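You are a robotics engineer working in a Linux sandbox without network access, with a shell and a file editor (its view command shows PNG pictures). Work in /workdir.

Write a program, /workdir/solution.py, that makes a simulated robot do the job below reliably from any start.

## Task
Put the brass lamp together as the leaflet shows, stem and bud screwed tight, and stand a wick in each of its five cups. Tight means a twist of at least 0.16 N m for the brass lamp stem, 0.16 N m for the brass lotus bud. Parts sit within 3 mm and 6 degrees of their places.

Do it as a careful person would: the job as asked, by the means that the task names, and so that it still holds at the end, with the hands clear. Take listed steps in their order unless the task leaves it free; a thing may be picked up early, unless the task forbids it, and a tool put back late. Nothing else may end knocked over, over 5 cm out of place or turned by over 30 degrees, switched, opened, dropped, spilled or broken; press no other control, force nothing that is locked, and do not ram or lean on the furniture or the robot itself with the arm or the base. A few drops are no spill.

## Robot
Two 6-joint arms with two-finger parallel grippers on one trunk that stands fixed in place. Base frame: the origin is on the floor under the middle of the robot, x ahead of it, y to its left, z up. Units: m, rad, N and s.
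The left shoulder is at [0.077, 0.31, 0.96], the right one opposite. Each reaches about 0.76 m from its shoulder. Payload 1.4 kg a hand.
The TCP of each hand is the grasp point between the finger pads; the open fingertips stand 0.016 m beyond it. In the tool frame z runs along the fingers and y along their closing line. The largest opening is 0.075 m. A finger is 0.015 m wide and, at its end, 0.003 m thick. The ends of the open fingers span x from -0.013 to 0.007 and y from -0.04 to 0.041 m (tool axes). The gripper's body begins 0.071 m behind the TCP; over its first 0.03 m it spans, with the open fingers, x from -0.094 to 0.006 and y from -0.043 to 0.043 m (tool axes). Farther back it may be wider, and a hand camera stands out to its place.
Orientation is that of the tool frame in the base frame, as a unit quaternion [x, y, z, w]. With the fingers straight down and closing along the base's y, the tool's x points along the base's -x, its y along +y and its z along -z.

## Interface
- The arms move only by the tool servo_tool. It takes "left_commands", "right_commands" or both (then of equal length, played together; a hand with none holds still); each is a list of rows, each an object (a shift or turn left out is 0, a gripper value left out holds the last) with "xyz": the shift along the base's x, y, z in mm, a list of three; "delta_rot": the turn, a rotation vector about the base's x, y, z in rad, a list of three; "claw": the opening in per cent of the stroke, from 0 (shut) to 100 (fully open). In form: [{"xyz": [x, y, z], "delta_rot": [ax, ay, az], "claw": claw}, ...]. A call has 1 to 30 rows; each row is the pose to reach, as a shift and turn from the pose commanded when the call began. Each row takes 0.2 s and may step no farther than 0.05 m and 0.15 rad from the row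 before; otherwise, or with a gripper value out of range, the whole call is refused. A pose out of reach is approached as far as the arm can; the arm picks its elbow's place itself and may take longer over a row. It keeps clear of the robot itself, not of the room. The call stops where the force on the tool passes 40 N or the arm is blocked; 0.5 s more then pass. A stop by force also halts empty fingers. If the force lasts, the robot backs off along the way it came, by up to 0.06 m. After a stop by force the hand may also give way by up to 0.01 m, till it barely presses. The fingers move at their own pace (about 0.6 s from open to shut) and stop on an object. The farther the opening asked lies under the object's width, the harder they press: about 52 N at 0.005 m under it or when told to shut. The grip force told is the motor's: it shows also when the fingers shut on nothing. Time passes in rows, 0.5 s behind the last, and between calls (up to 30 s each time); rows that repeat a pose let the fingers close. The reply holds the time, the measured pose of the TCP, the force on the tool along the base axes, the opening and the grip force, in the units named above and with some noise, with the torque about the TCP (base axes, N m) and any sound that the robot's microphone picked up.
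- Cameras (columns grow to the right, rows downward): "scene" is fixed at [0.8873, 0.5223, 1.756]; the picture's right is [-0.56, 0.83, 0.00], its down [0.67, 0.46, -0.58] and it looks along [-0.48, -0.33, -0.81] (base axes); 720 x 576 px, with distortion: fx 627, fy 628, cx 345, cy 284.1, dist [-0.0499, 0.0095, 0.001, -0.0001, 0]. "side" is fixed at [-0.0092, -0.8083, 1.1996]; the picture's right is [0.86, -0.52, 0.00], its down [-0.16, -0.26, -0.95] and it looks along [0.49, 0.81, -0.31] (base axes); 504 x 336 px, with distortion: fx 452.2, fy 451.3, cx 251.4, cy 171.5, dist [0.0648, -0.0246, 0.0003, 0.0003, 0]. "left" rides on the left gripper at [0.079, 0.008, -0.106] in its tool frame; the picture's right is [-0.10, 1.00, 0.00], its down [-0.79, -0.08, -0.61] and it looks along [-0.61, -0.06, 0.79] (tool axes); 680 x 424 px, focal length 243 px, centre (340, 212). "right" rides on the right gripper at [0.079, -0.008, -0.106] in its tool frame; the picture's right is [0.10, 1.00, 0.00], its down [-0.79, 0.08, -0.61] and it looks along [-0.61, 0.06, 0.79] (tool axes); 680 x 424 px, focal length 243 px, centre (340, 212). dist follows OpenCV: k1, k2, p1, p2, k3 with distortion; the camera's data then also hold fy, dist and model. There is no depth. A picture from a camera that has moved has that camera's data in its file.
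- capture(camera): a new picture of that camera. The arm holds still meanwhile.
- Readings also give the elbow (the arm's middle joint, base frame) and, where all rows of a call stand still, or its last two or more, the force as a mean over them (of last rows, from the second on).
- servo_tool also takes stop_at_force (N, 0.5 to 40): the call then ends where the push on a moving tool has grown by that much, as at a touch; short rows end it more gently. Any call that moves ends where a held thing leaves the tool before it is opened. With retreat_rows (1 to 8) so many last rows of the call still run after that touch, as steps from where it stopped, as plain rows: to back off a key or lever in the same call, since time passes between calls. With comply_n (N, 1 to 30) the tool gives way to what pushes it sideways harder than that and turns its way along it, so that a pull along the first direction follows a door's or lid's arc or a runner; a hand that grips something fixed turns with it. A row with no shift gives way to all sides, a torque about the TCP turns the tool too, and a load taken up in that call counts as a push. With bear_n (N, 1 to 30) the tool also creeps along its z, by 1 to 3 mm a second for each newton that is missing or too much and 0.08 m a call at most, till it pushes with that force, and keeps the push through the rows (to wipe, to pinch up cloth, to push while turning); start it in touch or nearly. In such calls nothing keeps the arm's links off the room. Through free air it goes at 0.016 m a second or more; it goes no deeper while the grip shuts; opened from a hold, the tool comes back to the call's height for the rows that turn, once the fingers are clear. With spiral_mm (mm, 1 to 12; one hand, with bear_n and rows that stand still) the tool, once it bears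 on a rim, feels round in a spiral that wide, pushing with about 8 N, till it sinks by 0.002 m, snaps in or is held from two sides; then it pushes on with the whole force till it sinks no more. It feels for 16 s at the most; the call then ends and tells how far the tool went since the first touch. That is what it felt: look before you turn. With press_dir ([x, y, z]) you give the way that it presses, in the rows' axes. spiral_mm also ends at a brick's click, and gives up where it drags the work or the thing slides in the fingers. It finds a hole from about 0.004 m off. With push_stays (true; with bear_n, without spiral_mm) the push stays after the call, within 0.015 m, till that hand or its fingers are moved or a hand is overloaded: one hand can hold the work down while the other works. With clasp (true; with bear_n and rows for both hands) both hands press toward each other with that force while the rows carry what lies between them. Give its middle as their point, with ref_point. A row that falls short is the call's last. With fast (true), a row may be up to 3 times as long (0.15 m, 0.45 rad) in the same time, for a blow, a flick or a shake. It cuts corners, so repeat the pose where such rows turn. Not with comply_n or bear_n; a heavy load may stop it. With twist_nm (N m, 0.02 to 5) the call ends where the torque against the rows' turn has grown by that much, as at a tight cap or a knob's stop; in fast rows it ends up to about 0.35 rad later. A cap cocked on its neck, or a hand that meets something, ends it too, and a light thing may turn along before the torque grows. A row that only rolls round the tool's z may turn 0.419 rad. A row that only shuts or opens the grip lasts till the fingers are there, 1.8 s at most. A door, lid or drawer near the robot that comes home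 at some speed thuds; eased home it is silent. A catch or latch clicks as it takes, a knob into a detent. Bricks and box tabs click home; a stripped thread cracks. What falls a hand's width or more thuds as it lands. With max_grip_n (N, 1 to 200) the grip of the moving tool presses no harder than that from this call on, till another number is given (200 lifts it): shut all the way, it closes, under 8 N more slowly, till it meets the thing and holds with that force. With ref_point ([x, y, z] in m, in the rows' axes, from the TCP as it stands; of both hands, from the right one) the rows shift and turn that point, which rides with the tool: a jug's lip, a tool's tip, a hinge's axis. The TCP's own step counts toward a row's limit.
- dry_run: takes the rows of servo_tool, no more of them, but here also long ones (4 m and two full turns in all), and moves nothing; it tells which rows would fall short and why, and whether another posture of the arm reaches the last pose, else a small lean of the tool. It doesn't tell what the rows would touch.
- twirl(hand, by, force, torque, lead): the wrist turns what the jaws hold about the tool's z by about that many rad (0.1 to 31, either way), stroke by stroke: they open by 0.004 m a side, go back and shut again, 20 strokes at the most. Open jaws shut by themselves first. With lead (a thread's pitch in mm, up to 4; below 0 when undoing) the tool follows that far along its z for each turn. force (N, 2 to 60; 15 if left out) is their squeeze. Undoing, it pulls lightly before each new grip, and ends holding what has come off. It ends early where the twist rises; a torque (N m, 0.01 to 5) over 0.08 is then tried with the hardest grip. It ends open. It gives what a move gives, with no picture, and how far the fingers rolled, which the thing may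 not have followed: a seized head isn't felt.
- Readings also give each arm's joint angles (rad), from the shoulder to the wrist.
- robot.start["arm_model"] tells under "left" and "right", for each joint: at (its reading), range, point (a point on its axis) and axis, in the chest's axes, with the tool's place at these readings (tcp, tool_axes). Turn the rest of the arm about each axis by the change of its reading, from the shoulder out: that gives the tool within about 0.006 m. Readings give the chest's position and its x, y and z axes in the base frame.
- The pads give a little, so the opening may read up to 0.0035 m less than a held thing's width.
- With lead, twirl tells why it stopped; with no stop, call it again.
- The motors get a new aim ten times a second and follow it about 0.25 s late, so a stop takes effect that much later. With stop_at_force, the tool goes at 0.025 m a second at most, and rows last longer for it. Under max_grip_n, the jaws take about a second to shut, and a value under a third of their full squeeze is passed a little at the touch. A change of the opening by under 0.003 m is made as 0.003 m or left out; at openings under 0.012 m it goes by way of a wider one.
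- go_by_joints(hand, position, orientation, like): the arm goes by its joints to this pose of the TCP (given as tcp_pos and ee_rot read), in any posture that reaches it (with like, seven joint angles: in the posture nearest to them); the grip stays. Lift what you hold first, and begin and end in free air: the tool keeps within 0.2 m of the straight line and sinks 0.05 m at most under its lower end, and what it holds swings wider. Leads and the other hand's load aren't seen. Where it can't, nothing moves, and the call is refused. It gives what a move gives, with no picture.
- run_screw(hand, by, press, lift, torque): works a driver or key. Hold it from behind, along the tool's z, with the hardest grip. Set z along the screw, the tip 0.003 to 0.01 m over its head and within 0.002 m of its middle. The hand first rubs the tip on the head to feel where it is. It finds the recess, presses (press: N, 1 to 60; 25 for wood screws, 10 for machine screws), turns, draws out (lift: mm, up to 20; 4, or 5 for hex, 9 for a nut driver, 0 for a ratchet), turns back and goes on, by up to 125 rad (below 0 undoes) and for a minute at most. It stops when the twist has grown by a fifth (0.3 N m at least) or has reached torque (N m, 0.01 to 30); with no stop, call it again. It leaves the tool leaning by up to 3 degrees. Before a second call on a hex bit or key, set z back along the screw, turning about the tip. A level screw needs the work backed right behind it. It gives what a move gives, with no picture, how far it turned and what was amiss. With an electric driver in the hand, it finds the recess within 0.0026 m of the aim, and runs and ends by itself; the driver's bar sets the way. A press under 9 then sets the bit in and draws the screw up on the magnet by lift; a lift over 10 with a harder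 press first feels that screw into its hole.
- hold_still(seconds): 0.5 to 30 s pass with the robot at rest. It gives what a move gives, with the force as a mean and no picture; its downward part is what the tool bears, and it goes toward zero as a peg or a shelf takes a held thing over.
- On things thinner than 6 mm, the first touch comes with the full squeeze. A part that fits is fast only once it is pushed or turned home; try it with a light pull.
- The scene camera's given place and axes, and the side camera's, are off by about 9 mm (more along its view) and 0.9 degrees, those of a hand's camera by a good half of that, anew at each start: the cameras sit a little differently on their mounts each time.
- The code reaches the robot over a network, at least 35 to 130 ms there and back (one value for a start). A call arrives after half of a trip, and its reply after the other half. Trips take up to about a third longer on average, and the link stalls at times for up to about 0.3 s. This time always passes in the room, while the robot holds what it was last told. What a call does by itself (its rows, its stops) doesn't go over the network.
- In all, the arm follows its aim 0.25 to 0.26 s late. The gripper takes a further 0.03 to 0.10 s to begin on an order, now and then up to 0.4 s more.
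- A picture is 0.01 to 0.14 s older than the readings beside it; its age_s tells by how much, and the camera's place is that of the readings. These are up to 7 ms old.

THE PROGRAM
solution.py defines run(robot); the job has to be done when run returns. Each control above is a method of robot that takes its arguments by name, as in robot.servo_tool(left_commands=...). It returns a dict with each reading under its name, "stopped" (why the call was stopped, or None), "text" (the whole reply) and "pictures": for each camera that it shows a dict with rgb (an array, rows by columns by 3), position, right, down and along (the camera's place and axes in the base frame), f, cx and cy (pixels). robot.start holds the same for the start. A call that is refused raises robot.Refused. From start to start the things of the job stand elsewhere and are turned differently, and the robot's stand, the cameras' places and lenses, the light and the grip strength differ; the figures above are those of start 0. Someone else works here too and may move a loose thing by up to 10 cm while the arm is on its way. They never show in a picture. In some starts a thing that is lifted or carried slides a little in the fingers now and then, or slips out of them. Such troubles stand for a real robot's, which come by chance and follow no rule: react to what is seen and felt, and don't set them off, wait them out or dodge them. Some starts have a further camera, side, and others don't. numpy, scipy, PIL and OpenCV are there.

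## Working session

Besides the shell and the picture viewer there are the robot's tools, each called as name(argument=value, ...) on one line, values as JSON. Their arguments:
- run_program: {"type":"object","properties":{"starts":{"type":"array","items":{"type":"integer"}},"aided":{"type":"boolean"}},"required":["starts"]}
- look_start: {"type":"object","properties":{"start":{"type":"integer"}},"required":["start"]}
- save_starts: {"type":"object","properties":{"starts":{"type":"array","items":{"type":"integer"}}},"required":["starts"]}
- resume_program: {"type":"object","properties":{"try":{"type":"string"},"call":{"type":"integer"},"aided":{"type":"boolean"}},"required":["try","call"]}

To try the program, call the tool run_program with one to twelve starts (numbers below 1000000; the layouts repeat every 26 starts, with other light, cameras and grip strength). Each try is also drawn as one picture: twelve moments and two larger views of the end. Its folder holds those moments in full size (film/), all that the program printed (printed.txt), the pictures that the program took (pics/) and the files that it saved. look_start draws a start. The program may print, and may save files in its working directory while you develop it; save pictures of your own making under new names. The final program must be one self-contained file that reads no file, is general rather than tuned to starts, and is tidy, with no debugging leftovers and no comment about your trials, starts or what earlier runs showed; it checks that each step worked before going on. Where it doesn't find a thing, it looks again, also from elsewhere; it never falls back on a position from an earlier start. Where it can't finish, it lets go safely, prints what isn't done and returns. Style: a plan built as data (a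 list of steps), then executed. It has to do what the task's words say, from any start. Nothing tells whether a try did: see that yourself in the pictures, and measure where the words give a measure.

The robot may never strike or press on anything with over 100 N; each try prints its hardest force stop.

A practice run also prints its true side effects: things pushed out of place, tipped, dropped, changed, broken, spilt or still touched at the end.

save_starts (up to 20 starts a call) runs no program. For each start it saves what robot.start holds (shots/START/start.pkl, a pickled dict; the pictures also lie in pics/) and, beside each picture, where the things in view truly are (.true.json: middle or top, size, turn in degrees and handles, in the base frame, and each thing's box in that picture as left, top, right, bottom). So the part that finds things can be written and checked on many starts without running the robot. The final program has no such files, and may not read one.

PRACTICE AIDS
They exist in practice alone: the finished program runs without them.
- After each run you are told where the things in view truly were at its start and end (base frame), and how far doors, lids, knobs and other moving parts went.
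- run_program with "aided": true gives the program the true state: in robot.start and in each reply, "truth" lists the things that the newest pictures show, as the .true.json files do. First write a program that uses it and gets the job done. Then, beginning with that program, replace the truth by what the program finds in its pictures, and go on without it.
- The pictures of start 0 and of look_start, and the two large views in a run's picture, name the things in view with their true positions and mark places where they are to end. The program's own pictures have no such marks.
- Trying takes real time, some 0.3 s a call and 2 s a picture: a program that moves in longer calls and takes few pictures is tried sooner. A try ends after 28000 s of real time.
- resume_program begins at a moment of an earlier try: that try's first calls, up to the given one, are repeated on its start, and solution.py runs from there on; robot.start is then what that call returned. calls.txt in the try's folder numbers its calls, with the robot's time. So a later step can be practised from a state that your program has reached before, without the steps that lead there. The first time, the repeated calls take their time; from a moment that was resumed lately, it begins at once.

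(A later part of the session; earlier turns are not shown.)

```bash
cd /workdir && cat dev/src/00_head.py dev/src/10_arm.py
```

```text
"""Assemble the five-wick brass lamp: foot, dish, stem, ring, bud and five wicks.

The arms' readings are some millimetres and degrees off, so each hand first calibrates
itself against the counter with its own camera.  Parts are then found by fitting their
outlines in pictures, looked at again before each grip and in the hand before each
placing, and every step is checked.  Poses are 4x4 matrices in the base frame; units are
m, rad and N.
"""
from dataclasses import dataclass, field
from functools import cached_property
from itertools import combinations

import cv2
import numpy as np
from scipy import linalg, ndimage
from scipy.spatial.transform import Rotation

MM, DEG = 1e-3, np.pi / 180
UP = np.array([0.0, 0.0, 1.0])
TABLE, MAT, BOARD = 0.750, 0.756, 0.764  # heights of the counter, the mat and the parts board


class Trouble(Exception):
    """Something did not work out; the step may be tried afresh."""


def note(*words):
    """Hook for tracing."""


# ---------------------------------------------------------------- geometry

def turn(axis, angle):
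    """Pose(s) turned about the x, y or z axis."""
    angle = np.asarray(angle, float)
    i, j = {"x": (1, 2), "y": (2, 0), "z": (0, 1)}[axis]
    pose = np.broadcast_to(np.eye(4), angle.shape + (4, 4)).copy()
    pose[..., i, i] = pose[..., j, j] = np.cos(angle)
    pose[..., j, i], pose[..., i, j] = np.sin(angle), -np.sin(angle)
    return pose


def shift(x=0.0, y=0.0, z=0.0):
    """Pose(s) shifted along the axes."""
    offset = np.stack(np.broadcast_arrays(x, y, z), -1)
    pose = np.broadcast_to(np.eye(4), offset.shape[:-1] + (4, 4)).copy()
    pose[..., :3, 3] = offset
    return pose


def make_pose(position, rotation):
    pose = np.eye(4)
    pose[:3, :3], pose[:3, 3] = rotation, position
    return pose


def inverse(pose):
    return np.linalg.inv(pose)


def transform(pose, points):
    return points @ np.swapaxes(pose[..., :3, :3], -1, -2) + (pose[..., None, :3, 3] if pose.ndim > 2 else pose[:3, 3])


def nudged(pose, twist):
    """The pose shifted by twist[:3] and turned about its own origin by twist[3:]."""
    return make_pose(pose[:3, 3] + twist[:3], Rotation.from_rotvec(twist[3:]).as_matrix() @ pose[:3, :3])


def twist_between(start, end):
    return np.r_[end[:3, 3] - start[:3, 3], Rotation.from_matrix(end[:3, :3] @ start[:3, :3].T).as_rotvec()]


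def straight(start, end, step=25 * MM, turn_step=0.1):
    """Poses along the straight line from start (left out) to end."""
    twist = twist_between(start, end)
    count = int(max(norm(twist[:3]) / step, norm(twist[3:]) / turn_step)) + 1
    return np.array([nudged(start, twist * (i + 1) / count) for i in range(count)])


def norm(vectors):
    return np.linalg.norm(vectors, axis=-1)


def unit(vectors):
    return vectors / np.maximum(norm(vectors), 1e-12)[..., None]


def cross_matrix(vectors):
    return np.cross(np.eye(3), vectors[..., None, :])


def along(position, axis):
    """A pose at this position whose z runs along the axis."""
    axis = unit(np.asarray(axis, float))
    return shift(*position) @ turn("z", np.arctan2(axis[1], axis[0])) @ turn("y", np.arccos(np.clip(axis[2], -1, 1)))


FINGERS_DOWN = turn("y", np.pi)


def tool_pose(x, y, z, yaw=0.0, pitch=0.0, roll=0.0):
    """Fingers down, leaning by pitch toward the heading yaw, rolled about their own line."""
    return shift(x, y, z) @ turn("z", yaw) @ turn("y", -np.asarray(pitch)) @ FINGERS_DOWN @ turn("z", roll)


# ---------------------------------------------------------------- arms

SHOULDER, UPPER_ARM, FOREARM, WRIST = 0.02, 0.264, (0.245, 0.06), 0.074
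TCP_OFFSET = np.array([0.044, 0.0, 0.1663])
ELBOW_BEND = np.arctan2(*FOREARM)
JOINT_ZERO = np.array([0, 0, 1, 1, 1, 0]) * np.pi / 2
JOINT_AXES = [2, 1, 1, 1, 0, 2]
LINK_MASSES = np.array([0.0, 1.2, 1.0, 0.45, 0.4, 0.7])
SAG = np.array([0.0, 0.04, 0.04, 0.33, 0.5, 0.0]) * DEG  # give of each joint per N m
PLAY = np.array([0.15, 0.02, 0.03, 0.03, 0.04, 0.03]) * DEG  # half the backlash
FRICTION_LAG = np.array([4.5, 10.5, 8.0, 8.0, 6.0, 6.0]) * 1e-3  # how far a joint trails its aim
MAX_OPENING = 0.075


class Arm:
    """One arm: its kinematics, its calibration, and moves given in true poses."""

    def __init__(self, robot, name):
        self.robot, self.name = robot, name
        self.side = 1 if name == "left" else -1
        self.base = np.array([0.06, 0.3 * self.side, 0.96])
        self.signs = np.array([-self.side, 1, 1, 1, self.side, -self.side])
        model = robot.start["arm_model"][name]
        limits = (np.delete(model["range"], 2, 0) - JOINT_ZERO[:, None]) * self.signs[:, None]
        self.low, self.high = limits.min(1), limits.max(1)
        self.low[2] = 0.15 - ELBOW_BEND
        self.offset, self.play, self.motors = np.zeros(6), np.zeros(6), None
        self.take_reading(robot.start)
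        self.aim = self.motors.copy()
        camera = robot.start["pictures"][name]
        axes = Rotation.from_matrix(np.array([camera["right"], camera["down"], camera["along"]]).T)
        self.mount = inverse(self.forward(self.motors)) @ make_pose(camera["position"], axes.as_matrix())

    def frames(self, joints):
        """The frames of the six links and of the tool."""
        a = np.moveaxis(joints, -1, 0)
        links = [shift(*self.base) @ turn("z", a[0]), shift(SHOULDER) @ turn("y", a[1]),
                 shift(z=UPPER_ARM) @ turn("y", a[2]), shift(FOREARM[0], 0, FOREARM[1]) @ turn("y", a[3]),
                 shift(z=-WRIST) @ turn("x", a[4]), FINGERS_DOWN @ turn("z", a[5]), shift(*TCP_OFFSET)]
        for i in range(1, 7):
            links[i] = links[i - 1] @ links[i]
        return links

    def forward(self, joints):
        return self.frames(joints)[-1]

    def backward(self, poses):
        """Joint angles for tool poses, and how far they stay inside their limits (below 0: out of reach)."""
        wrist = poses[..., :3, 3] - poses[..., :3, :3] @ TCP_OFFSET - self.base
        heading = np.arctan2(wrist[..., 1], wrist[..., 0])
        rest = turn("z", -heading) @ poses
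        pitch = np.arctan2(-rest[..., 0, 2], -rest[..., 2, 2])
        out = norm(wrist[..., :2]) - SHOULDER + WRIST * np.sin(pitch)
        rise = wrist[..., 2] + WRIST * np.cos(pitch)
        forearm = np.hypot(*FOREARM)
        cosine = (out ** 2 + rise ** 2 - UPPER_ARM ** 2 - forearm ** 2) / (2 * UPPER_ARM * forearm)
        bend = np.arccos(np.clip(cosine, -1, 1))
        shoulder = np.arctan2(out, rise) - np.arctan2(forearm * np.sin(bend), UPPER_ARM + forearm * np.cos(bend))
        elbow = bend - ELBOW_BEND
        joints = np.stack([heading, shoulder, elbow, pitch - shoulder - elbow,
                           np.arcsin(np.clip(rest[..., 1, 2], -1, 1)),
                           np.arctan2(rest[..., 1, 0], rest[..., 1, 1])], -1)
        slack = np.minimum(joints - self.offset - self.low, self.high - joints + self.offset).min(-1)
        return joints, slack

    def jacobian(self, joints, point=None):
        """Shift of a point on the hand (the TCP if none is given) and turn of the hand, per joint."""
        frames = self.frames(joints)
        point = frames[-1][:3, 3] if point is None else point
        axes = np.array([frame[:3, k] for frame, k in zip(frames, JOINT_AXES)])
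        pivots = np.array([frame[:3, 3] for frame in frames[:6]])
        return np.vstack([np.cross(axes, point - pivots).T, axes.T])

    def sag(self, joints):
        frames = self.frames(joints)
        pivots = np.array([frame[:3, 3] for frame in frames[:6]])
        centres = [pivots[0], pivots[1:3].mean(0), pivots[2:4].mean(0), pivots[4], pivots[4] + 0.035 * frames[5][:3, 2],
                   transform(frames[6], np.array([-0.04, 0, -0.09]))]
        weights = -9.8 * LINK_MASSES[:, None] * UP
        return SAG * [np.cross(centres[j:] - pivots[j], weights[j:]).sum(0) @ frames[j][:3, JOINT_AXES[j]]
                      for j in range(6)]

    def take_reading(self, reply):
        motors = (np.delete(reply[self.name + "_joint angles"], 2) - JOINT_ZERO) * self.signs
        slope = self.jacobian(motors)[:3]
        miss = reply[self.name + "_tcp_pos"] - self.forward(motors)[:3, 3]
        motors += slope.T @ np.linalg.solve(slope @ slope.T + 0.01 * np.eye(3), miss)
        if self.motors is not None:
            self.pass_through(motors)
        self.motors = motors
        self.width = reply[self.name + "_grip_width"]
        self.force = np.array(reply[self.name + "_ft_force"])
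        self.moment = np.array(reply[self.name + "_moment"])

    def pass_through(self, motors):
        """Follow the backlash while the motors go to these angles."""
        self.play = np.clip(self.play - (motors - self.motors), -PLAY, PLAY)
        self.motors = motors

    @property
    def joints(self):
        return self.motors + self.offset + self.sag(self.motors) + self.play

    @property
    def pose(self):
        return self.forward(self.joints)

    def send(self, aims, opening=None, **options):
        """Play joint aims as servo rows; gives the reason if the call was stopped."""
        spaced = [self.aim]
        for aim in aims:
            step = twist_between(self.forward(spaced[-1]), self.forward(aim))
            count = int(max(norm(step[:3]) / 0.046, norm(step[3:]) / 0.142)) + 1
            spaced.extend(np.linspace(spaced[-1], aim, count + 1)[1:])
        for first in range(1, len(spaced), 30):
            batch = np.array(spaced[first:first + 30])
            start = self.forward(self.aim)
            rows = []
            for pose in self.forward(batch):
                twist = twist_between(start, pose)
                rows.append({"xyz": (twist[:3] / MM).tolist(), "delta_rot": twist[3:].tolist()})
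                if opening is not None:
                    rows[-1]["claw"] = float(np.clip(100 * opening / MAX_OPENING, 0, 100))
            reply = self.robot.servo_tool(**{self.name + "_commands": rows}, **options)
            for aim in batch[:-1]:
                if not reply["stopped"]:
                    self.pass_through(np.clip(self.motors, aim - FRICTION_LAG, aim + FRICTION_LAG))
            self.aim = batch[-1]
            self.take_reading(reply)
            self.reply = reply
            if reply["stopped"]:
                self.aim = self.motors.copy()
                return reply["stopped"]
        return None

    def aims_for(self, path):
        """Motor aims that take the links through these true joint angles in spite of friction and play."""
        aims, before = [], self.joints
        for joints in path:
            way = np.clip((joints - before) / 1.5e-3, -1, 1)
            aims.append(joints - self.offset - self.sag(joints) + way * (FRICTION_LAG + PLAY) - (1 - abs(way)) * self.play)
            before = joints
        return aims

    def follow(self, poses, opening=None, **options):
        path, slack = self.backward(np.asarray(poses))
        if slack.min() < -0.02:
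            raise Trouble("a pose is out of reach")
        aims = self.aims_for(path)
        return self.send(aims + aims[-1:], opening, **options)

    def settle(self, pose, tolerance=0.6 * MM, tries=6):
        """Creep onto the pose, joint by joint, till the TCP is within the tolerance."""
        goal, _ = self.backward(pose)
        pushed = np.zeros(6)
        for _ in range(tries):
            miss = twist_between(self.pose, pose)
            if norm(miss[:3]) < tolerance and norm(miss[3:]) < 12 * tolerance:
                break
            error = goal - self.joints
            way = np.sign(error) * (abs(error) > 0.9e-3)
            fresh = self.motors + way * (abs(error) + PLAY + 0.8 * FRICTION_LAG) + abs(way) * self.play
            self.send([np.where(way * pushed > 0, self.aim + error, fresh)] * 2)
            pushed = way

    def look(self):
        rgb = self.robot.capture(camera=self.name)["pictures"][self.name]
        return View(self, rgb)
```

```bash
cd /workdir && cat dev/src/20_view.py dev/src/30_calibration.py
```

```text
# ---------------------------------------------------------------- pictures

# The right gripper in its tool frame, in mm; the left one mirrors it.  On a finger, y counts
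# outward from the pad.
FINGER_TIP = [(7, 0, 16), (7, 2.5, 16), (-7, 0, 16), (-7, 2.5, 16), (-14, 0, 10), (7, 7.8, -13), (7, 0, -13), (-29, 0, -13)]
FINGER_ROOT = [(7, 7.8, -13), (7, 0, -13), (-29, 0, -13), (7, 24.5, -54), (7, 25, -72), (7, 0, -72), (-62, 0, -66),
               (-62, 25, -72)]
CARRIAGE = [(x, y, z) for x in (7, -30) for y in (25, -43) for z in (-64, -74)]
HOUSING = [(x, y, z) for x in (6, -94) for y in (43, -43) for z in (-71, -135)]
FINGER_EDGES = [((-17.0, 0.95, 6), (-37.4, 0.95, -26), (-1, 0, 1)),  # from, to, outward
                ((6.65, 4.25, 6), (6.75, 8.1, -15), (0, 1, 0)),
                ((6.9, 11.8, -23), (7.05, 21.75, -47), (0, 1, 0))]
CARRIAGE_EDGE = ((6.75, -24, -64.25), (6.75, -36, -64.25), (0, 0, 1))


def on_finger(points, finger, opening):
    """Tool-frame places of points that ride on the finger at +y (1) or -y (-1)."""
    return (np.asarray(points, float) * MM + (0, opening / 2, 0)) * (1, finger, 1)


def smooth(image, sigma):
    return cv2.GaussianBlur(image.astype(np.float32), (0, 0), sigma)


def sample(image, pixels):
    """The image's values between its pixels."""
    flat = np.asarray(pixels, np.float32).reshape(-1, 2)
    grid = np.pad(flat, ((0, -len(flat) % 512 + 512), (0, 0))).reshape(-1, 512, 2)
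    values = cv2.remap(image, grid, None, cv2.INTER_LINEAR, borderMode=cv2.BORDER_REPLICATE)
    return values.reshape((-1,) + image.shape[2:])[:len(flat)].reshape(np.shape(pixels)[:-1] + image.shape[2:])


def paint_hull(mask, pixels, value=1):
    corners = cv2.convexHull(np.int32(np.clip(pixels, -2000, 2000).reshape(-1, 2) * 8))
    cv2.fillConvexPoly(mask, corners, value, cv2.LINE_8, 3)


def peaks(curves):
    """Place (in samples) and height of each curve's highest point."""
    rows, top = np.arange(len(curves)), curves[:, 1:-1].argmax(1) + 1
    left, middle, right = (curves[rows, top + k] for k in (-1, 0, 1))
    return top + np.clip(0.5 * (left - right) / np.minimum(left - 2 * middle + right, -1e-9), -1, 1), middle


class View:
    """A hand camera's picture together with the state of the arm that took it."""

    def __init__(self, arm, picture):
        self.arm, self.rgb, self.width = arm, np.asarray(picture["rgb"]), arm.width
        self.lens = np.array([[picture["f"], 0, picture["cx"] - 0.5], [0, picture["f"], picture["cy"] - 0.5], [0, 0, 1]])
        self.reading = arm.joints - arm.offset
        self.tweak = np.zeros(6)
        self.update()

    def update(self):
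        """Take over the arm's present calibration."""
        self.joints = self.reading + self.arm.offset + self.tweak
        self.tool = self.arm.forward(self.joints)
        self.camera = self.tool @ self.arm.mount
        self.eye, self.matrix = self.camera[:3, 3], self.lens @ inverse(self.camera)[:3]

    def project(self, points):
        """Pixels of points in the base frame; those behind the camera land outside the picture."""
        local = points @ self.matrix[:, :3].T + self.matrix[:, 3]
        return np.where(local[..., 2:] > 0.005, local[..., :2] / np.maximum(local[..., 2:], 0.005), -999)

    def silhouette(self, *bodies):
        """Mask of convex bodies given in the tool frame."""
        mask = np.zeros(self.rgb.shape[:2], np.uint8)
        for body in bodies:
            paint_hull(mask, self.project(transform(self.tool, body)))
        return mask

    def finger_mask(self, finger):
        return self.silhouette(*(on_finger(body, finger, self.width) for body in (FINGER_TIP, FINGER_ROOT)))

    @cached_property
    def clear(self):
        """1 where the picture shows something else than the gripper."""
        gripper = self.silhouette(on_finger(CARRIAGE, self.arm.side, self.width), np.array(HOUSING) * MM)
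        mask = 1 - cv2.dilate(gripper | self.finger_mask(1) | self.finger_mask(-1), np.ones((5, 5)))
        return np.pad(mask[2:-2, 2:-2], 2)

    def shows(self, pixels):
        return sample(self.clear, np.round(pixels)) > 0

    @cached_property
    def colour(self):
        """Log colours with the grey gripper taken as neutral: brightness, redness and yellowness."""
        grey = np.median(self.rgb[-60:, 260:420], (0, 1)) + 6
        red, green, blue = np.moveaxis(np.log((smooth(self.rgb, 0.6) + 6) / grey), 2, 0)
        return np.dstack([(red + green + blue) / 3, red - green, green - blue]).astype(np.float32)

    @cached_property
    def tones(self):
        """The same as plain differences, whose edges lie where the picture's do."""
        grey = np.median(self.rgb[-60:, 260:420], (0, 1))
        red, green, blue = np.moveaxis(smooth(self.rgb, 0.7) / grey, 2, 0)
        return np.dstack([(red + green + blue) / 3, red - green, green - blue]).astype(np.float32)


# ---------------------------------------------------------------- calibration

MOUNT_DOUBT = np.r_[[4.5 * MM] * 3, [0.35 * DEG] * 3]
CELL, CORNER, CELLS = 1.5 * MM, np.array([0.2, -0.7, TABLE]), (800, 330)  # the map of the counter


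def find_fingers(arm, views):
    """Place the hand's camera by the outline of its fingers; gives the weights of that place."""
    image = smooth(np.mean([view.rgb for view in views], (0, 3)), 0.7)
    edges = [(edge, finger) for edge in FINGER_EDGES for finger in (-1, 1)] + [(CARRIAGE_EDGE, arm.side)]
    line = lambda shifted: np.concatenate([on_finger(np.linspace(*edge[:2], 12) + shifted(*np.array(edge)), finger, views[0].width)
                                           for edge, finger in edges])
    points, ahead, outside = line(lambda a, b, out: 0), line(lambda a, b, out: unit(b - a)), line(lambda a, b, out: out)

    def project(places, mount):
        local = transform(inverse(mount), places) @ views[0].lens.T
        return local[..., :2] / local[..., 2:]

    nominal = arm.mount
    normals = unit(project(ahead, nominal) - project(points, nominal))[:, ::-1] * (1, -1)
    normals *= np.sign(((project(outside, nominal) - project(points, nominal)) * normals).sum(1))[:, None]
    shifts = np.mgrid[-18:19:1.5, -12:13, -18:19:1.5].reshape(3, -1).T * MM
    trials = project(points - shifts[:, None], nominal)
    rise = sample(image, trials + 2.5 * normals) - sample(image, trials - 2.5 * normals)
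    arm.mount = shift(*shifts[np.clip(rise, -30, 30).sum(1).argmax()]) @ nominal
    for reach in (5, 3, 2, 2):
        pixels, steps = project(points, arm.mount), np.arange(-reach, reach + 0.1, 0.5)
        across = pixels[:, None] + steps[:, None] * normals[:, None]
        place, height = peaks(sample(image, across + 0.7 * normals[:, None]) - sample(image, across - 0.7 * normals[:, None]))
        miss = place / 2 - reach
        slope = np.array([((project(points, nudged(arm.mount, 1e-5 * e)) - pixels) * normals).sum(1) / 1e-5 for e in np.eye(6)])
        weighted = slope * (height > 6) / (1 + (2 * miss / reach) ** 2) / 0.4 ** 2
        weights = weighted @ slope.T + np.diag(MOUNT_DOUBT ** -2)
        pull = weighted @ miss - twist_between(nominal, arm.mount) / MOUNT_DOUBT ** 2
        arm.mount = nudged(arm.mount, np.linalg.solve(weights, pull))
    return weights


def rays_through(view, pixels):
    return unit(np.c_[pixels, np.ones(len(pixels))] @ np.linalg.inv(view.lens).T)


def match_features(views):
    """Rows of two view numbers, a ray in each view toward the same feature, and their doubt."""
    detector, features, rows = cv2.SIFT_create(2000, contrastThreshold=0.02), [], []
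    for view in views:
        grey = np.uint8(smooth(view.rgb.mean(2), 0.5))
        keys, words = detector.detectAndCompute(grey, cv2.erode(view.clear, np.ones((9, 9))))
        features.append((rays_through(view, np.array([key.pt for key in keys]) - 0.25),
                         np.sqrt(words / words.sum(1, keepdims=True)), np.array([key.size for key in keys])))
    for (i, (rays, words, sizes)), (j, (other_rays, other_words, other_sizes)) in combinations(enumerate(features), 2):
        gaps = 1 - words @ other_words.T
        best, (least, second) = gaps.argmin(1), np.partition(gaps, 1, 1)[:, :2].T
        for k in np.flatnonzero((gaps.argmin(0)[best] == np.arange(len(best))) & (least < 0.5 * second)):
            rows.append([i, j, *rays[k], *other_rays[best[k]], 0.7e-3 + 0.115e-3 * (sizes[k] + other_sizes[best[k]])])
    return np.reshape(rows, (-1, 9))


def spread_out(view, half):
    """The counter's grain as seen from above, where a patch of it is in view, and its blur."""
    ground = np.array([[0, CELL, CORNER[0]], [CELL, 0, CORNER[1]], [0, 0, CORNER[2]], [0, 0, 1]])
    cols, rows = np.meshgrid(*(np.arange(2 * count) / 2 - 0.25 for count in CELLS))
    places = CORNER + CELL * np.dstack([rows, cols, 0 * rows])
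    pixels = view.project(places)
    shrink = lambda image: cv2.resize(np.float32(image), CELLS, interpolation=cv2.INTER_AREA)
    bright, _, yellow = np.moveaxis(shrink(sample(view.colour, pixels)), 2, 0)
    rays = places[::2, ::2] - view.eye
    blur = rays @ view.camera[:3, 2] * norm(rays) / -rays[..., 2] / view.lens[0, 0]
    bare = (shrink(view.shows(pixels)) == 1) & (blur < 3.2 * MM) & (smooth(yellow, 1) < 0.17) & (bright > 0.25)
    bare = cv2.erode(np.uint8(bare), np.ones((7, 7)))
    average = lambda sigma: smooth(bright * bare, sigma) / (smooth(bare, sigma) + 1e-6)
    grain = np.clip(average(1) - average(4), -0.06, 0.06) * bare
    return grain, cv2.blur(np.float32(bare), (2 * half + 1,) * 2) > 0.97, blur, view.matrix @ ground


def match_counter(views, reach, half=13, step=14):
    """Rows as from match_features, for patches of the bare counter."""
    maps, rows = [spread_out(view, half) for view in views], []
    for (i, (grain, bare, blur, warp)), (j, (other, other_bare, other_blur, other_warp)) in combinations(enumerate(maps), 2):
        wide, grid = half + reach, np.zeros_like(bare)
        grid[wide + 5 * i % step:-wide:step, wide + 5 * j % step:-wide:step] = True
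        for row, col in np.argwhere(grid & bare & other_bare):
            cut = lambda image, size: image[row - size:row + size + 1, col - size:col + size + 1]
            scores = cv2.matchTemplate(cut(other, wide), cut(grain, half), cv2.TM_CCOEFF_NORMED)
            _, top, _, (x, y) = cv2.minMaxLoc(scores)
            if top < 0.6 or not 0 < min(x, y) <= max(x, y) < 2 * reach:
                continue
            near = scores[y - 1:y + 2, x - 1:x + 2]
            skew = (near[0, 2] + near[2, 0] - near[0, 0] - near[2, 2]) / 4
            bend = np.array([[3 * top - near[1].sum(), skew], [skew, 3 * top - near[:, 1].sum()]])
            if np.linalg.eigvalsh(bend)[0] > 0.015:
                found = np.linalg.solve(2 * bend, [near[1, 2] - near[1, 0], near[2, 1] - near[0, 1]]) + (col + x - reach, row + y - reach)
                rows.append([i, j, *np.linalg.solve(views[i].lens, warp @ (col, row, 1)),
                             *np.linalg.solve(views[j].lens, other_warp @ (*found, 1)),
                             0.1 * MM + 0.15 * np.hypot(blur[row, col], other_blur[row, col])])
    return np.reshape(rows, (-1, 9))


def feature_misses(eyes, rays):
    """The angle by which two rays fail to meet."""
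    across = np.cross((eyes[:, 1] - eyes[:, 0])[:, None], rays)
    return (across[:, 0] * rays[:, 1]).sum(1, keepdims=True) / np.sqrt((across ** 2).sum((1, 2)))[:, None]


def counter_misses(eyes, rays):
    """How far apart two rays strike the counter."""
    spots = eyes + rays * (TABLE - eyes[..., 2:]) / rays[..., 2:]
    return (spots[:, 0] - spots[:, 1])[:, :2]


def calibrate(arms, views):
    """Find the joints' offsets and the cameras' mounts that make the views agree."""
    mounts = [(find_fingers(arm, [view for view in views if view.arm is arm]), arm.mount) for arm in arms]
    priors = linalg.block_diag(*[linalg.block_diag(np.eye(6) / (2 * DEG) ** 2, weights) for weights, _ in mounts],
                               np.eye(6 * len(views)) / (0.05 * DEG) ** 2)

    def adjust(evidence, tolerance):
        cameras = np.array([view.camera for view in views])
        moves = np.zeros((len(views), 6, len(priors)))
        for i, view in enumerate(views):
            first = 12 * arms.index(view.arm)
            moves[i, :, first:first + 6] = moves[i, :, 24 + 6 * i:30 + 6 * i] = view.arm.jacobian(view.joints, view.eye)
            moves[i, :, first + 6:first + 12] = linalg.block_diag(view.tool[:3, :3], view.tool[:3, :3])
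        moves = moves.reshape(-1, len(priors))
        state = [np.r_[arm.offset, twist_between(mount, arm.mount)] for arm, (_, mount) in zip(arms, mounts)]
        weights, pull = priors, priors @ np.concatenate(state + [view.tweak for view in views])
        for misses, rows in evidence:
            pairs = rows[:, :2].astype(int)
            eyes = cameras[pairs, :3, 3]
            rays = np.einsum("nkij,nkj->nki", cameras[pairs, :3, :3], rows[:, 2:8].reshape(-1, 2, 3))
            miss = misses(eyes, rays) / rows[:, 8:]
            slope = np.zeros(miss.shape + (6 * len(views),))
            for k, nudge in enumerate(1e-6 * np.eye(12).reshape(12, 2, 6)):
                moved = misses(eyes + nudge[:, :3], rays + np.cross(nudge[:, 3:], rays)) / rows[:, 8:]
                slope[np.arange(len(rows)), :, 6 * pairs[:, k // 6] + k % 6] = (moved - miss) / 1e-6
            trust = np.repeat(0.2 / (1 + (norm(miss) / tolerance) ** 2) ** 2, miss.shape[1])
            slope = slope.reshape(miss.size, len(moves)) @ moves
            weights, pull = weights + (slope.T * trust) @ slope, pull + slope.T @ (trust * miss.ravel())
        step = -np.linalg.solve(weights, pull).reshape(-1, 6)
        for k, arm in enumerate(arms):
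            arm.offset, arm.mount = arm.offset + step[2 * k], nudged(arm.mount, step[2 * k + 1])
        for view, tweak in zip(views, step[4:]):
            view.tweak = view.tweak + tweak
            view.update()
        note("adjust", tolerance, len(miss), (norm(miss) < 2).sum())
        return weights

    for view in views:
        view.update()
    features = (feature_misses, match_features(views))
    for tolerance in np.geomspace(60, 2.5, 16):
        adjust([features], tolerance)
    for reach, tolerances in ((8, (8, 6, 4, 3, 2.5)), (3, (2.5,) * 3)):
        patches = (counter_misses, match_counter(views, reach))
        for tolerance in tolerances:
            weights = adjust([features, patches], tolerance)
    return features, patches, weights
```

```bash
cd /workdir && cat dev/src/40_shapes.py dev/harness.py dev/build.py dev/x_survey.py dev/off.py
```

```text
# ---------------------------------------------------------------- the parts' shapes

class Lathe:
    """A round body, from its profile: (radius, height) in mm, from the bottom over the side to the top."""
    GRAIN, RIM = 0.5 * MM, 90 * MM

    def __init__(self, profile, centre=(0, 0, 0)):
        self.profile, self.centre = np.array(profile, float) * MM, np.array(centre, float)
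        section = np.vstack([self.profile, (self.profile * (-1, 1))[::-1]]) if self.profile[0, 0] == 0 else self.profile
        inside = np.zeros(np.int32((self.profile.max(0) + 2 * self.RIM) / self.GRAIN)[::-1], np.uint8)
        cv2.fillPoly(inside, [np.int32((section + self.RIM) / self.GRAIN * 8)], 1, cv2.LINE_8, 3)
        self.gaps = np.float32(self.GRAIN * (ndimage.distance_transform_edt(1 - inside) - ndimage.distance_transform_edt(inside)))
        runs = np.diff(self.profile, axis=0)
        self.lengths, self.normals = norm(runs), unit(runs)[:, ::-1] * (1, -1)

    def distance(self, points):
        x, y, z = np.moveaxis(points - self.centre, -1, 0)
        return sample(self.gaps, (np.stack([np.hypot(x, y), z], -1) + self.RIM) / self.GRAIN)

    def place(self, sections, angles):
        return self.centre + np.c_[sections[:, 0] * np.cos(angles), sections[:, 0] * np.sin(angles), sections[:, 1]]

    def stations(self, spacing):
        """Points along the profile, with the normals there."""
        counts = np.maximum(np.round(self.lengths / spacing), 1).astype(int)
        runs = np.repeat(np.arange(len(counts)), counts)
        shares = np.concatenate([(np.arange(count) + 0.5) / count for count in counts])[:, None]
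        return self.profile[runs] * (1 - shares) + self.profile[runs + 1] * shares, self.normals[runs]

    @staticmethod
    def round_about(radii, spacing):
        """Numbers of circles and angles on them, evenly spaced."""
        counts = np.ceil(2 * np.pi * radii / spacing).astype(int)
        return np.repeat(np.arange(len(radii)), counts), np.concatenate([np.arange(count) * 2 * np.pi / max(count, 1) for count in counts])

    def skin(self, spacing):
        sections, _ = self.stations(spacing)
        circles, angles = self.round_about(sections[:, 0], spacing)
        return self.place(sections[circles], angles)

    def outline(self, eye, spacing):
        """Points where the surface turns away from the eye, and the surface's normals there."""
        x, y, height = eye - self.centre
        away, bearing = np.hypot(x, y), np.arctan2(y, x)
        sections, normals = self.stations(spacing)
        cosines = (sections[:, 0] * normals[:, 0] - normals[:, 1] * (height - sections[:, 1])) / (normals[:, 0] * away + 1e-12)
        flank = (abs(cosines) < 1) & (normals[:, 0] > 0)
        swings = np.arccos(cosines[flank])
        circles, angles = self.round_about(self.profile[1:-1, 0], spacing)
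        rims, below, above = self.profile[1:-1][circles], self.normals[:-1][circles], self.normals[1:][circles]
        sight = np.c_[away * np.cos(angles), np.full(len(angles), height)] - rims
        lower, upper = (sight * below).sum(1), (sight * above).sum(1)
        edge = (lower * upper < 0) & (below[:, 0] * above[:, 1] > below[:, 1] * above[:, 0])
        blend = unit(below * abs(upper)[:, None] + above * abs(lower)[:, None])
        angles = bearing + np.r_[swings, -swings, angles[edge]]
        return (self.place(np.r_[sections[flank], sections[flank], rims[edge]], angles),
                self.place(np.r_[normals[flank], normals[flank], blend[edge]], angles) - self.centre)


class Shape:
    """A kind of part.  Its frame lies in the middle of its underside, with z along its axis."""

    def __init__(self, name, *bodies, brass=True):
        self.name, self.bodies, self.brass = name, bodies, brass
        self.height = max(body.profile[:, 1].max() for body in bodies)
        self.radius = max(body.profile[:, 0].max() + norm(body.centre) for body in bodies)
        self.skin = np.concatenate([body.skin(6 * MM) for body in bodies])
        self.middle = np.array([0, 0, self.height / 2])

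    def distance(self, points):
        return np.min([body.distance(points) for body in self.bodies], 0)

    def outline(self, eye, spacing):
        return [np.concatenate(column) for column in zip(*(body.outline(eye, spacing) for body in self.bodies))]


CUP_CENTRES = transform(turn("z", np.arange(5) * 72 * DEG), np.array([[46 * MM, 0, 0]]))[:, 0]
FOOT = Shape("foot", Lathe([(0, 0), (58, 0), (58, 4), (52, 9), (47, 11), (42, 19), (30, 28), (16, 33), (10, 36), (15, 40), (15, 42), (3.8, 42), (3.8, 68), (0, 68)]))
DISH = Shape("dish", Lathe([(4.4, 0), (30, 0), (48, 3), (60, 9), (59, 10.5), (47, 5), (30, 3), (14, 3), (12, 14), (4.4, 14), (4.4, 0)]))
STEM = Shape("stem", Lathe([(0, 0), (12.3, 0), (12.3, 11), (8, 17), (8, 21), (10.5, 26), (13, 35), (13.3, 42), (11, 55), (8, 72), (8, 76), (10.5, 79.5), (7.5, 83),
                            (7.5, 86), (11, 96), (11, 99), (3.8, 99), (3.8, 127), (0, 127)]))
RING = Shape("ring", Lathe([(4.4, 0), (12, 0), (12, 16), (4.4, 16), (4.4, 0)]),
             *(Lathe([(0, 0), (10, 0), (13.5, 9), (12, 9), (9, 2), (0, 2)], centre) for centre in CUP_CENTRES))
BUD = Shape("bud", Lathe([(0, 0), (11.5, 0), (11.5, 5), (8.5, 7), (11.5, 13), (13.3, 19), (13.5, 25), (10.5, 34), (5.5, 44), (0, 53)]))
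WICK = Shape("wick", Lathe([(0, 0), (5.5, 0), (7, 4), (7.3, 9), (6, 15), (3, 21), (1.3, 27), (0, 31)]), brass=False)


@dataclass(eq=False)
class Part:
    shape: Shape
    pose: np.ndarray
    match: float = 0.0  # the share of its outline that the last pictures bore out

    @property
    def middle(self):
        return transform(self.pose, self.shape.middle)

    @property
    def tilt(self):
        return np.arccos(np.clip(self.pose[2, 2], -1, 1))

    def distance(self, points):
        return self.shape.distance(transform(inverse(self.pose), points))


def visible_outline(part, view, others=()):
    """Outline points that the view shows, their pixels, and the outward direction in the picture."""
    eye = transform(inverse(part.pose), view.eye)
    spacing = max(1.5 * MM, 3 * norm(eye - part.shape.middle) / view.lens[0, 0], part.shape.radius / 16)
    points, normals = part.shape.outline(eye, spacing)
    points, normals = transform(part.pose, points), normals @ part.pose[:3, :3].T
    pixels = view.project(points)
    outward = unit(view.project(points + MM * normals) - pixels)
    sight = (points + 0.8 * MM * normals)[:, None] + unit(view.eye - points)[:, None] * np.geomspace(2 * MM, 0.12, 36)[:, None]
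    seen = view.shows(pixels + 2 * outward) & view.shows(pixels - 2 * outward) & (sight[:, 0, 2] > TABLE + 0.5 * MM)
    for thing in (part, *others):
        seen &= thing.distance(sight).min(1) > 0
    return points[seen], pixels[seen], outward[seen], seen.sum() / max(len(seen), 1)


def find_edges(view, pixels, outward, reach, brass):
    """How far along the outward direction the picture's edge lies, and how plain it is."""
    steps = np.arange(-reach - 1, reach + 1.1, 0.5)
    across = sample(view.tones, pixels[:, None] + steps[:, None] * outward[:, None])
    change = (across[:, :-2] - across[:, 2:]) / (across[..., :1].mean(1, keepdims=True) + 0.3)
    if brass:
        strength = np.hypot(0.3 * change[..., 0], np.maximum(change[..., 2] + 0.5 * change[..., 1], 0))
    else:
        strength = norm(change * (1, 2, 2))
    place, height = peaks(strength * (1 - 0.5 * (steps[1:-1] / (reach + 0.5)) ** 2))
    return steps[1] + place / 2, height


def fit_outline(part, views, doubt, others=(), reaches=(5, 3, 2, 2)):
    """Move the part, within the doubt about its middle and its turn, till its outline lies on the views' edges."""
    centred = shift(*part.shape.middle)
    start = part.pose @ centred
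    prior = np.diag(np.asarray(doubt, float) ** -2) if np.ndim(doubt) == 1 else doubt
    weights, part.match = prior, 0.0
    for reach in reaches:
        weights, pull, hits, count = prior.copy(), -prior @ twist_between(start, part.pose @ centred), 0, 0
        for view in views:
            points, pixels, outward, _ = visible_outline(part, view, others)
            if len(points) < 6:
                continue
            miss, plain = find_edges(view, pixels, outward, reach, part.shape.brass)
            push = np.array([((view.project(points + 1e-5 * e) - pixels) * outward).sum(1) / 1e-5 for e in np.eye(3)]).T
            slope = np.c_[push, np.cross(points - part.middle, push)]
            trust = np.minimum(plain / 0.04, 1) ** 2 / (1 + (2.5 * miss / reach) ** 2) ** 2
            weighted = slope.T * trust / 0.5 ** 2
            own, own_pull = weighted @ slope, weighted @ miss
            # each view's own place is a little unsure, which caps what it can tell
            spread = own[:, :3] @ np.linalg.inv(own[:3, :3] + np.eye(3) / (0.4 * MM) ** 2)
            weights, pull = weights + own - spread @ own[:3], pull + own_pull - spread @ own_pull[:3]
            hits, count = hits + (np.minimum(plain / 0.04, 1) * np.clip(2 - abs(miss) / 0.7, 0, 1)).sum(), count + len(points)
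        part.pose = nudged(part.pose @ centred, np.linalg.solve(weights, pull)) @ inverse(centred)
        part.match = hits / (count + 4)
    return weights
import pickle,base64,zlib,traceback,time as _time
np.set_printoptions(precision=4,suppress=True,linewidth=220)
_OUT=open('out.txt','w'); _VIEWS=[]; _CALLS=[]
def note(*w):
    print('[%d]'%len(_CALLS),*w,file=_OUT); _OUT.flush()
_vi=View.__init__
def _vinit(s,arm,pic):
    _vi(s,arm,pic); s.id=len(_VIEWS)
    _VIEWS.append(dict(hand=arm.name,pic={k:pic[k] for k in('f','cx','cy')},png=cv2.imencode('.png',np.asarray(pic['rgb']))[1],reading=s.reading.copy(),width=s.width,offset=arm.offset.copy(),mount=arm.mount.copy(),call=len(_CALLS)))
View.__init__=_vinit
class Spy:
    def __init__(s,r): s.r=r; s.start=r.start; s.Refused=r.Refused; s.truth=r.start.get('truth')
    def __getattr__(s,n):
        def f(**k):
            o=getattr(s.r,n)(**k)
            if o.get('truth'): s.truth=o['truth']
            _CALLS.append((n,k,{a:b for a,b in o.items() if a!='pictures'}))
            return o
        return f
def dump(robot):
    pickle.dump(dict(views=_VIEWS,calls=_CALLS,start={k:v for k,v in robot.start.items() if k!='pictures'},cams={h:{k:v for k,v in p.items() if k!='rgb'} for h,p in robot.start.get('pictures',{}).items()}),open('log.pkl','wb'))
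def guarded(fn):
    def run(robot):
        r=Spy(robot)
        try: fn(r)
        except BaseException: note(traceback.format_exc()); print('EXC')
        finally: dump(r)
    return run
import sys,glob,base64,pickle,zlib
# build.py [harness.py] [state.pkl]  -> solution.py
src=''.join(open(f).read() for f in sorted(glob.glob('/workdir/dev/src/*.py')))
open('/workdir/dev/lamp.py','w').write(src)
if len(sys.argv)>1 and sys.argv[1]!='lib':
    src+='\n'+open('/workdir/dev/harness.py').read()
    if len(sys.argv)>2: src+='\nSTATE=%r\n'%base64.b85encode(zlib.compress(open(sys.argv[2],'rb').read())).decode()
    src+='\n'+open(sys.argv[1]).read()
if len(sys.argv)<2 or sys.argv[1]!='lib': open('/workdir/solution.py','w').write(src)
SURVEY = {  # x, y, z, heading, lean, roll
    "right": [(0.33, -0.47, 0.97, -0.3, 0.3, 0.0), (0.37, -0.45, 0.88, 0.2, 0.25, 0.0), (0.28, -0.30, 1.04, 0.0, 0.6, 0.0),
              (0.40, -0.30, 0.96, 0.0, 0.1, 1.2), (0.52, -0.27, 0.95, 0.0, 0.25, 0.0), (0.43, -0.17, 0.98, 1.0, 0.35, 0.0),
              (0.27, -0.17, 0.95, 0.1, 0.05, 0.0), (0.38, -0.08, 0.96, 0.6, 0.15, -1.1), (0.47, -0.08, 0.955, 0.1, 0.3, 0.0),
              (0.35, 0.06, 0.97, 0.8, 0.3, 0.0)],
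    "left": [(0.27, 0.28, 1.06, -0.1, 0.6, 0.0), (0.42, 0.2, 1.06, -0.2, 0.5, 0.0), (0.30, 0.10, 0.96, -0.2, 0.1, 0.0),
             (0.38, 0.06, 0.96, -0.6, 0.15, 1.1), (0.46, 0.05, 0.96, -0.1, 0.3, 0.0), (0.38, -0.03, 0.98, -1.2, 0.4, 0.0),
             (0.33, -0.04, 0.95, -0.8, 0.15, -0.9)]}
def main(robot):
    arms={h:Arm(robot,h) for h in('left','right')}
    park=lambda a:a.follow(straight(a.pose,tool_pose(.22,.36*a.side,1.0,0,.1),.04,.13))
    park(arms['right'])
    for h in('left','right'):
        a=arms[h]
        for s in SURVEY[h]:
            T=tool_pose(*s);a.follow(straight(a.pose,T,.04,.12));a.look()
        if h=='left': park(a)
    a.follow(straight(a.pose,tool_pose(.3,-.2,1.0,0,.1),.04,.12))
    a.follow(straight(a.pose,tool_pose(.33,-.47,.88,-1.,-.1),.04,.12))
    for w in(.075,.045,.02,0):
        a.send([a.aim]*5,w);a.look()
run=guarded(main)
# offline helpers: rebuild arms and views from a run's log
import sys,pickle,glob,json,time
sys.path.insert(0,'/workdir/dev')
import lamp
from lamp import *
np.set_printoptions(precision=3,suppress=True,linewidth=200)
class Fake:
    def __init__(s,start): s.start=start
def load(run,calibrated=False):
    L=pickle.load(open(f'/workdir/runs/{run}/log.pkl','rb'))
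    st=dict(L['start']);st['pictures']=L['cams']
    rob=Fake(st);arms={h:Arm(rob,h) for h in('left','right')}
    V=[]
    for i,d in enumerate(L['views']):
        a=arms[d['hand']]
        v=View(a,dict(d['pic'],rgb=cv2.imdecode(d['png'],1)));v.reading=d['reading'];v.width=d['width'];v.id=i;v.call=d['call'];V.append(v)
        if calibrated: a.offset=d['offset'].copy();a.mount=d['mount'].copy()
    return L,arms,V
def save(name,rgb): cv2.imwrite(f'/workdir/v/{name}.png',np.ascontiguousarray(rgb[...,::-1] if rgb.ndim==3 else rgb))
def tile(ims,cols):
    h=max(i.shape[0] for i in ims);w=max(i.shape[1] for i in ims)
    ims=[cv2.copyMakeBorder(i if i.ndim==3 else np.dstack([i]*3),0,h-i.shape[0]+2,0,w-i.shape[1]+2,0) for i in ims]
    while len(ims)%cols: ims.append(np.zeros_like(ims[0]))
    return np.vstack([np.hstack(ims[i:i+cols]) for i in range(0,len(ims),cols)])
def truth(n):
    out=[];on=False
    for l in open('/workdir/layouts.txt'):
        if l.startswith('=='): on=int(l.split()[1])==n%26
        elif on:
            nm=l[3:26].strip();c=eval(l[l.index('('):l.index(')')+1]);r=l[l.index(')')+1:]
            r=r[r.index(']')+1:].split() if ']' in r else ['0','0']
            out.append((nm,np.array(c),float(r[0]),float(r[1])))
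    return out
import os
RUNS=['006_start4','006_start6']+sorted(os.path.basename(r) for r in glob.glob('/workdir/runs/007*'))
def num(run): return int(run.split('start')[1])
def loadc(run):
    L,arms,V=load(run);c=pickle.load(open(f'/workdir/dev/cal_{run}.pkl','rb'))
    for h,a in arms.items(): a.offset,a.mount=c[0][h]
    for v,t in zip(V,c[1]): v.tweak=t
    for v in V: v.update()
    return L,arms,V
SH={s.name:s for s in(FOOT,DISH,STEM,RING,BUD,WICK)}
def true_parts(n):
    out=[]
    for nm,c,yaw,tilt in truth(n):
        for k,s in SH.items():
            if k in nm and 'switch' not in nm:
                out.append(Part(s,shift(*c)@turn('z',yaw*DEG)@turn('x',tilt*DEG)@shift(*-s.middle)))
    return out
def draw(part,v,others=(),size=220,pad=1.25):
    pts,px,out,_=visible_outline(part,v,others);c=v.project(part.middle)
    R=max(abs(v.project(transform(part.pose,part.shape.skin))-c).max()*pad,8);s=size/2/R
    im=cv2.warpAffine(v.rgb,np.array([[s,0,size/2-s*c[0]],[0,s,size/2-s*c[1]]]),(size,size),flags=cv2.INTER_CUBIC)
    for p in px: cv2.circle(im,tuple(np.int32(((p-c)*s+size/2)*16)),14,(0,0,255),-1,cv2.LINE_AA,4)
    cv2.putText(im,'%d %.2f'%(getattr(v,'id',0),part.match),(2,12),0,.4,(255,0,0));return im
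```

View /workdir/start0/pics/000_scene.png

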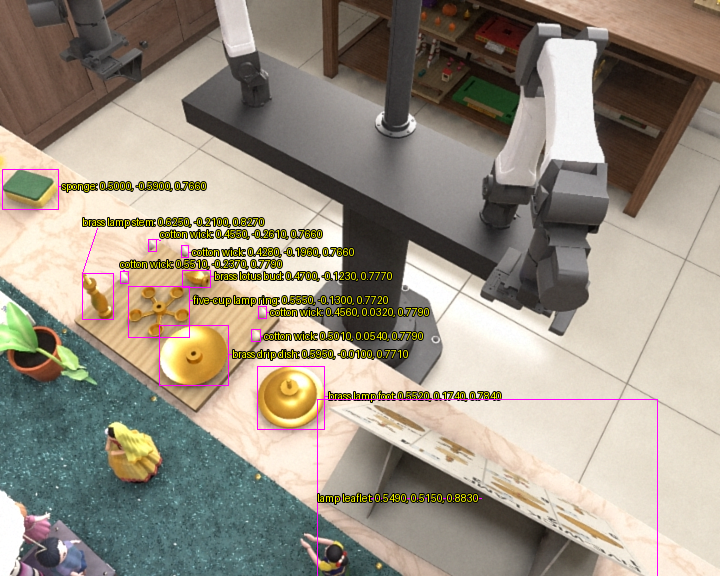

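```bash
cd /workdir && sed -n 1,60p layouts.txt; ls runs; ls v | head -100; cat shots/0/pics/000_scene.true.json | head -120
```

```text
== 0 [0.8873, 0.5223, 1.756] True
   brass drip dish        (0.595, -0.01, 0.771) [0.12, 0.12, 0.014] -90.0 0 [0.764, 0.778]
   brass lamp foot        (0.552, 0.174, 0.784) [0.116, 0.116, 0.068] -66.0 0 [0.75, 0.818]
   brass lamp stem        (0.625, -0.21, 0.827) [0.027, 0.027, 0.127] -90.0 0 [0.764, 0.891]
   brass lotus bud        (0.47, -0.123, 0.777) [0.027, 0.027, 0.053] -165.0 90 [0.761, 0.793]
   cotton wick            (0.428, -0.196, 0.766) [0.015, 0.015, 0.031] -43.0 0 [0.75, 0.781]
   cotton wick            (0.455, -0.261, 0.766) [0.015, 0.015, 0.031] -61.0 0 [0.75, 0.781]
   cotton wick            (0.456, 0.032, 0.779) [0.015, 0.015, 0.031] 176.0 0 [0.764, 0.795]
   cotton wick            (0.501, 0.054, 0.779) [0.015, 0.015, 0.031] 169.0 0 [0.764, 0.795]
   cotton wick            (0.551, -0.237, 0.779) [0.015, 0.015, 0.031] -89.0 0 [0.764, 0.795]
   five-cup lamp ring     (0.555, -0.13, 0.772) [0.114, 0.111, 0.016] -90.0 0 [0.764, 0.78]
   lamp leaflet           (0.549, 0.515, 0.883) [0.42, 0.193, 0.265] -85.0 0 [0.75, 1.015]
   sponge                 (0.5, -0.59, 0.766) None None None None
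== 1 [0.8085, 0.7877, 1.5723] True
   brass drip dish        (0.445, 0.04, 0.771) [0.12, 0.12, 0.014] -90.0 0 [0.764, 0.778]
   brass lamp foot        (0.459, 0.229, 0.784) [0.116, 0.116, 0.068] -135.0 0 [0.75, 0.818]
   brass lamp stem        (0.475, -0.16, 0.827) [0.027, 0.027, 0.127] -90.0 0 [0.764, 0.891]
   brass lotus bud        (0.496, -0.1, 0.777) [0.027, 0.027, 0.053] -88.0 90 [0.761, 0.793]
   carousel switch        (0.624, -0.379, 0.802) None None None None
   cotton wick            (0.276, -0.171, 0.766) [0.015, 0.015, 0.031] 171.0 0 [0.75, 0.781]
   cotton wick            (0.291, 0.124, 0.766) [0.015, 0.015, 0.031] 138.0 0 [0.75, 0.781]
   cotton wick            (0.338, 0.105, 0.779) [0.015, 0.015, 0.031] 17.0 0 [0.764, 0.795]
   cotton wick            (0.362, -0.001, 0.779) [0.015, 0.015, 0.031] 75.0 0 [0.764, 0.795]
   cotton wick            (0.401, -0.219, 0.756) [0.015, 0.015, 0.031] 12.0 94 [0.746, 0.767]
   five-cup lamp ring     (0.406, -0.08, 0.772) [0.114, 0.111, 0.016] -90.0 0 [0.764, 0.78]
   lamp parts board       (0.405, -0.045, 0.762) [0.31, 0.23, 0.025] -90.0 0 [0.75, 0.775]
   lights switch          (0.625, -0.426, 0.802) None None None None
   speed dial             (0.625, -0.493, 0.813) None None None None
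   sponge                 (0.35, -0.54, 0.766) None None None None
   yellow sari doll       (0.642, 0.101, 0.841) [0.085, 0.075, 0.17] 90.0 0 [0.756, 0.926]
== 2 [0.8728, -0.5902, 1.4981] True
   brass drip dish        (0.474, 0.059, 0.771) [0.12, 0.12, 0.014] 9.0 0 [0.764, 0.778]
   brass lamp foot        (0.429, 0.253, 0.784) [0.116, 0.116, 0.068] -159.0 0 [0.75, 0.818]
   brass lamp stem        (0.475, -0.16, 0.827) [0.027, 0.027, 0.127] -90.0 0 [0.764, 0.891]
   brass lotus bud        (0.542, -0.12, 0.769) [0.027, 0.027, 0.053] -10.0 96 [0.748, 0.789]
   carousel switch        (0.624, -0.379, 0.802) None None None None
   cotton wick            (0.335, 0.121, 0.766) [0.015, 0.015, 0.031] -48.0 0 [0.75, 0.781]
   cotton wick            (0.35, -0.209, 0.766) [0.015, 0.015, 0.031] -38.0 0 [0.75, 0.781]
   cotton wick            (0.376, 0.066, 0.779) [0.015, 0.015, 0.031] 57.0 0 [0.764, 0.795]
   cotton wick            (0.383, -0.227, 0.756) [0.015, 0.015, 0.031] 156.0 99 [0.744, 0.768]
   cotton wick            (0.438, -0.161, 0.779) [0.015, 0.015, 0.031] -15.0 0 [0.764, 0.795]
   five-cup lamp ring     (0.406, -0.08, 0.772) [0.114, 0.111, 0.016] -90.0 0 [0.764, 0.78]
   lamp parts board       (0.405, -0.045, 0.762) [0.31, 0.23, 0.025] -90.0 0 [0.75, 0.775]
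   lights switch          (0.625, -0.426, 0.802) None None None None
   speed dial             (0.625, -0.493, 0.813) None None None None
   sponge                 (0.35, -0.54, 0.766) None None None None
   yellow sari doll       (0.642, 0.101, 0.841) [0.085, 0.075, 0.17] 90.0 0 [0.756, 0.926]
== 3 [1.0056, 0.7029, 1.4388] True
   brass drip dish        (0.491, -0.112, 0.771) [0.12, 0.12, 0.014] -91.0 0 [0.764, 0.778]
   brass lamp foot        (0.436, 0.069, 0.784) [0.116, 0.116, 0.068] -51.0 0 [0.75, 0.818]
   brass lamp stem        (0.518, -0.313, 0.827) [0.027, 0.027, 0.127] -91.0 0 [0.764, 0.891]
   brass lotus bud        (0.576, -0.293, 0.765) [0.027, 0.027, 0.053] -53.0 112 [0.738, 0.791]
   cotton wick            (0.311, -0.112, 0.757) [0.015, 0.015, 0.031] 90.0 91 [0.746, 0.768]
   cotton wick            (0.365, -0.244, 0.779) [0.015, 0.015, 0.031] -140.0 0 [0.764, 0.795]
   cotton wick            (0.39, -0.15, 0.779) [0.015, 0.015, 0.031] 149.0 0 [0.764, 0.795]
   cotton wick            (0.403, -0.102, 0.779) [0.015, 0.015, 0.031] -156.0 0 [0.764, 0.795]
   cotton wick            (0.572, -0.228, 0.766) [0.015, 0.015, 0.031] -173.0 0 [0.75, 0.781]
   five-cup lamp ring     (0.45, -0.232, 0.772) [0.114, 0.111, 0.016] -91.0 0 [0.764, 0.78]
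   lamp leaflet           (0.429, 0.401, 0.883) [0.42, 0.193, 0.265] -92.0 0 [0.75, 1.015]
   lamp parts board       (0.45, -0.197, 0.762) [0.31, 0.23, 0.025] -91.0 0 [0.75, 0.775]
003_start4
004_start15
004_start4
005_start4
006_start0
006_start1
006_start12
006_start14
006_start17
006_start2
006_start25
006_start3
006_start4
006_start6
006_start7
006_start9
007_start0
007_start1
007_start12
007_start14
007_start17
007_start2
007_start25
007_start3
007_start5
007_start7
007_start8
007_start9
a.png
m.png
mask.png
scenes0.png
scenes1.png
scenes2.png
scenes3.png
scenes4.png
{"time_s": 0.0, "things": [{"name": "brass lamp foot", "centre": [0.552, 0.174, 0.784], "size": [0.116, 0.116, 0.068], "yaw": -66.0, "tilt": 0, "foot_top_z": [0.75, 0.818], "box": [257, 366, 324, 429]}, {"name": "brass drip dish", "centre": [0.595, -0.01, 0.771], "size": [0.12, 0.12, 0.014], "yaw": -90.0, "tilt": 0, "foot_top_z": [0.764, 0.778], "box": [159, 325, 228, 385]}, {"name": "five-cup lamp ring", "centre": [0.555, -0.13, 0.772], "size": [0.114, 0.111, 0.016], "yaw": -90.0, "tilt": 0, "foot_top_z": [0.764, 0.78], "box": [128, 286, 189, 337]}, {"name": "cotton wick", "centre": [0.501, 0.054, 0.779], "size": [0.015, 0.015, 0.031], "yaw": 169.0, "tilt": 0, "foot_top_z": [0.764, 0.795], "box": [251, 329, 260, 341]}, {"name": "cotton wick", "centre": [0.456, 0.032, 0.779], "size": [0.015, 0.015, 0.031], "yaw": 176.0, "tilt": 0, "foot_top_z": [0.764, 0.795], "box": [258, 306, 266, 318]}, {"name": "cotton wick", "centre": [0.428, -0.196, 0.766], "size": [0.015, 0.015, 0.031], "yaw": -43.0, "tilt": 0, "foot_top_z": [0.75, 0.781], "box": [181, 245, 188, 257]}, {"name": "cotton wick", "centre": [0.455, -0.261, 0.766], "size": [0.015, 0.015, 0.031], "yaw": -61.0, "tilt": 0, "foot_top_z": [0.75, 0.781], "box":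 [148, 239, 156, 251]}, {"name": "cotton wick", "centre": [0.551, -0.237, 0.779], "size": [0.015, 0.015, 0.031], "yaw": -89.0, "tilt": 0, "foot_top_z": [0.764, 0.795], "box": [120, 271, 128, 283]}, {"name": "brass lamp stem", "centre": [0.625, -0.21, 0.827], "size": [0.027, 0.027, 0.127], "yaw": -90.0, "tilt": 0, "foot_top_z": [0.764, 0.891], "box": [82, 273, 113, 319]}, {"name": "brass lotus bud", "centre": [0.47, -0.123, 0.777], "size": [0.027, 0.027, 0.053], "yaw": -165.0, "tilt": 90, "foot_top_z": [0.761, 0.793], "box": [182, 270, 210, 287]}, {"name": "lamp leaflet", "centre": [0.549, 0.515, 0.883], "size": [0.42, 0.193, 0.265], "yaw": -85.0, "tilt": 0, "foot_top_z": [0.75, 1.015], "box": [317, 399, 657, 592]}, {"name": "sponge", "centre": [0.5, -0.59, 0.766], "corners": [[0.54, -0.626, 0.753], [0.517, -0.539, 0.753], [0.459, -0.555, 0.753], [0.483, -0.641, 0.779]], "top_z": 0.782, "box": [2, 169, 58, 209]}]}
```

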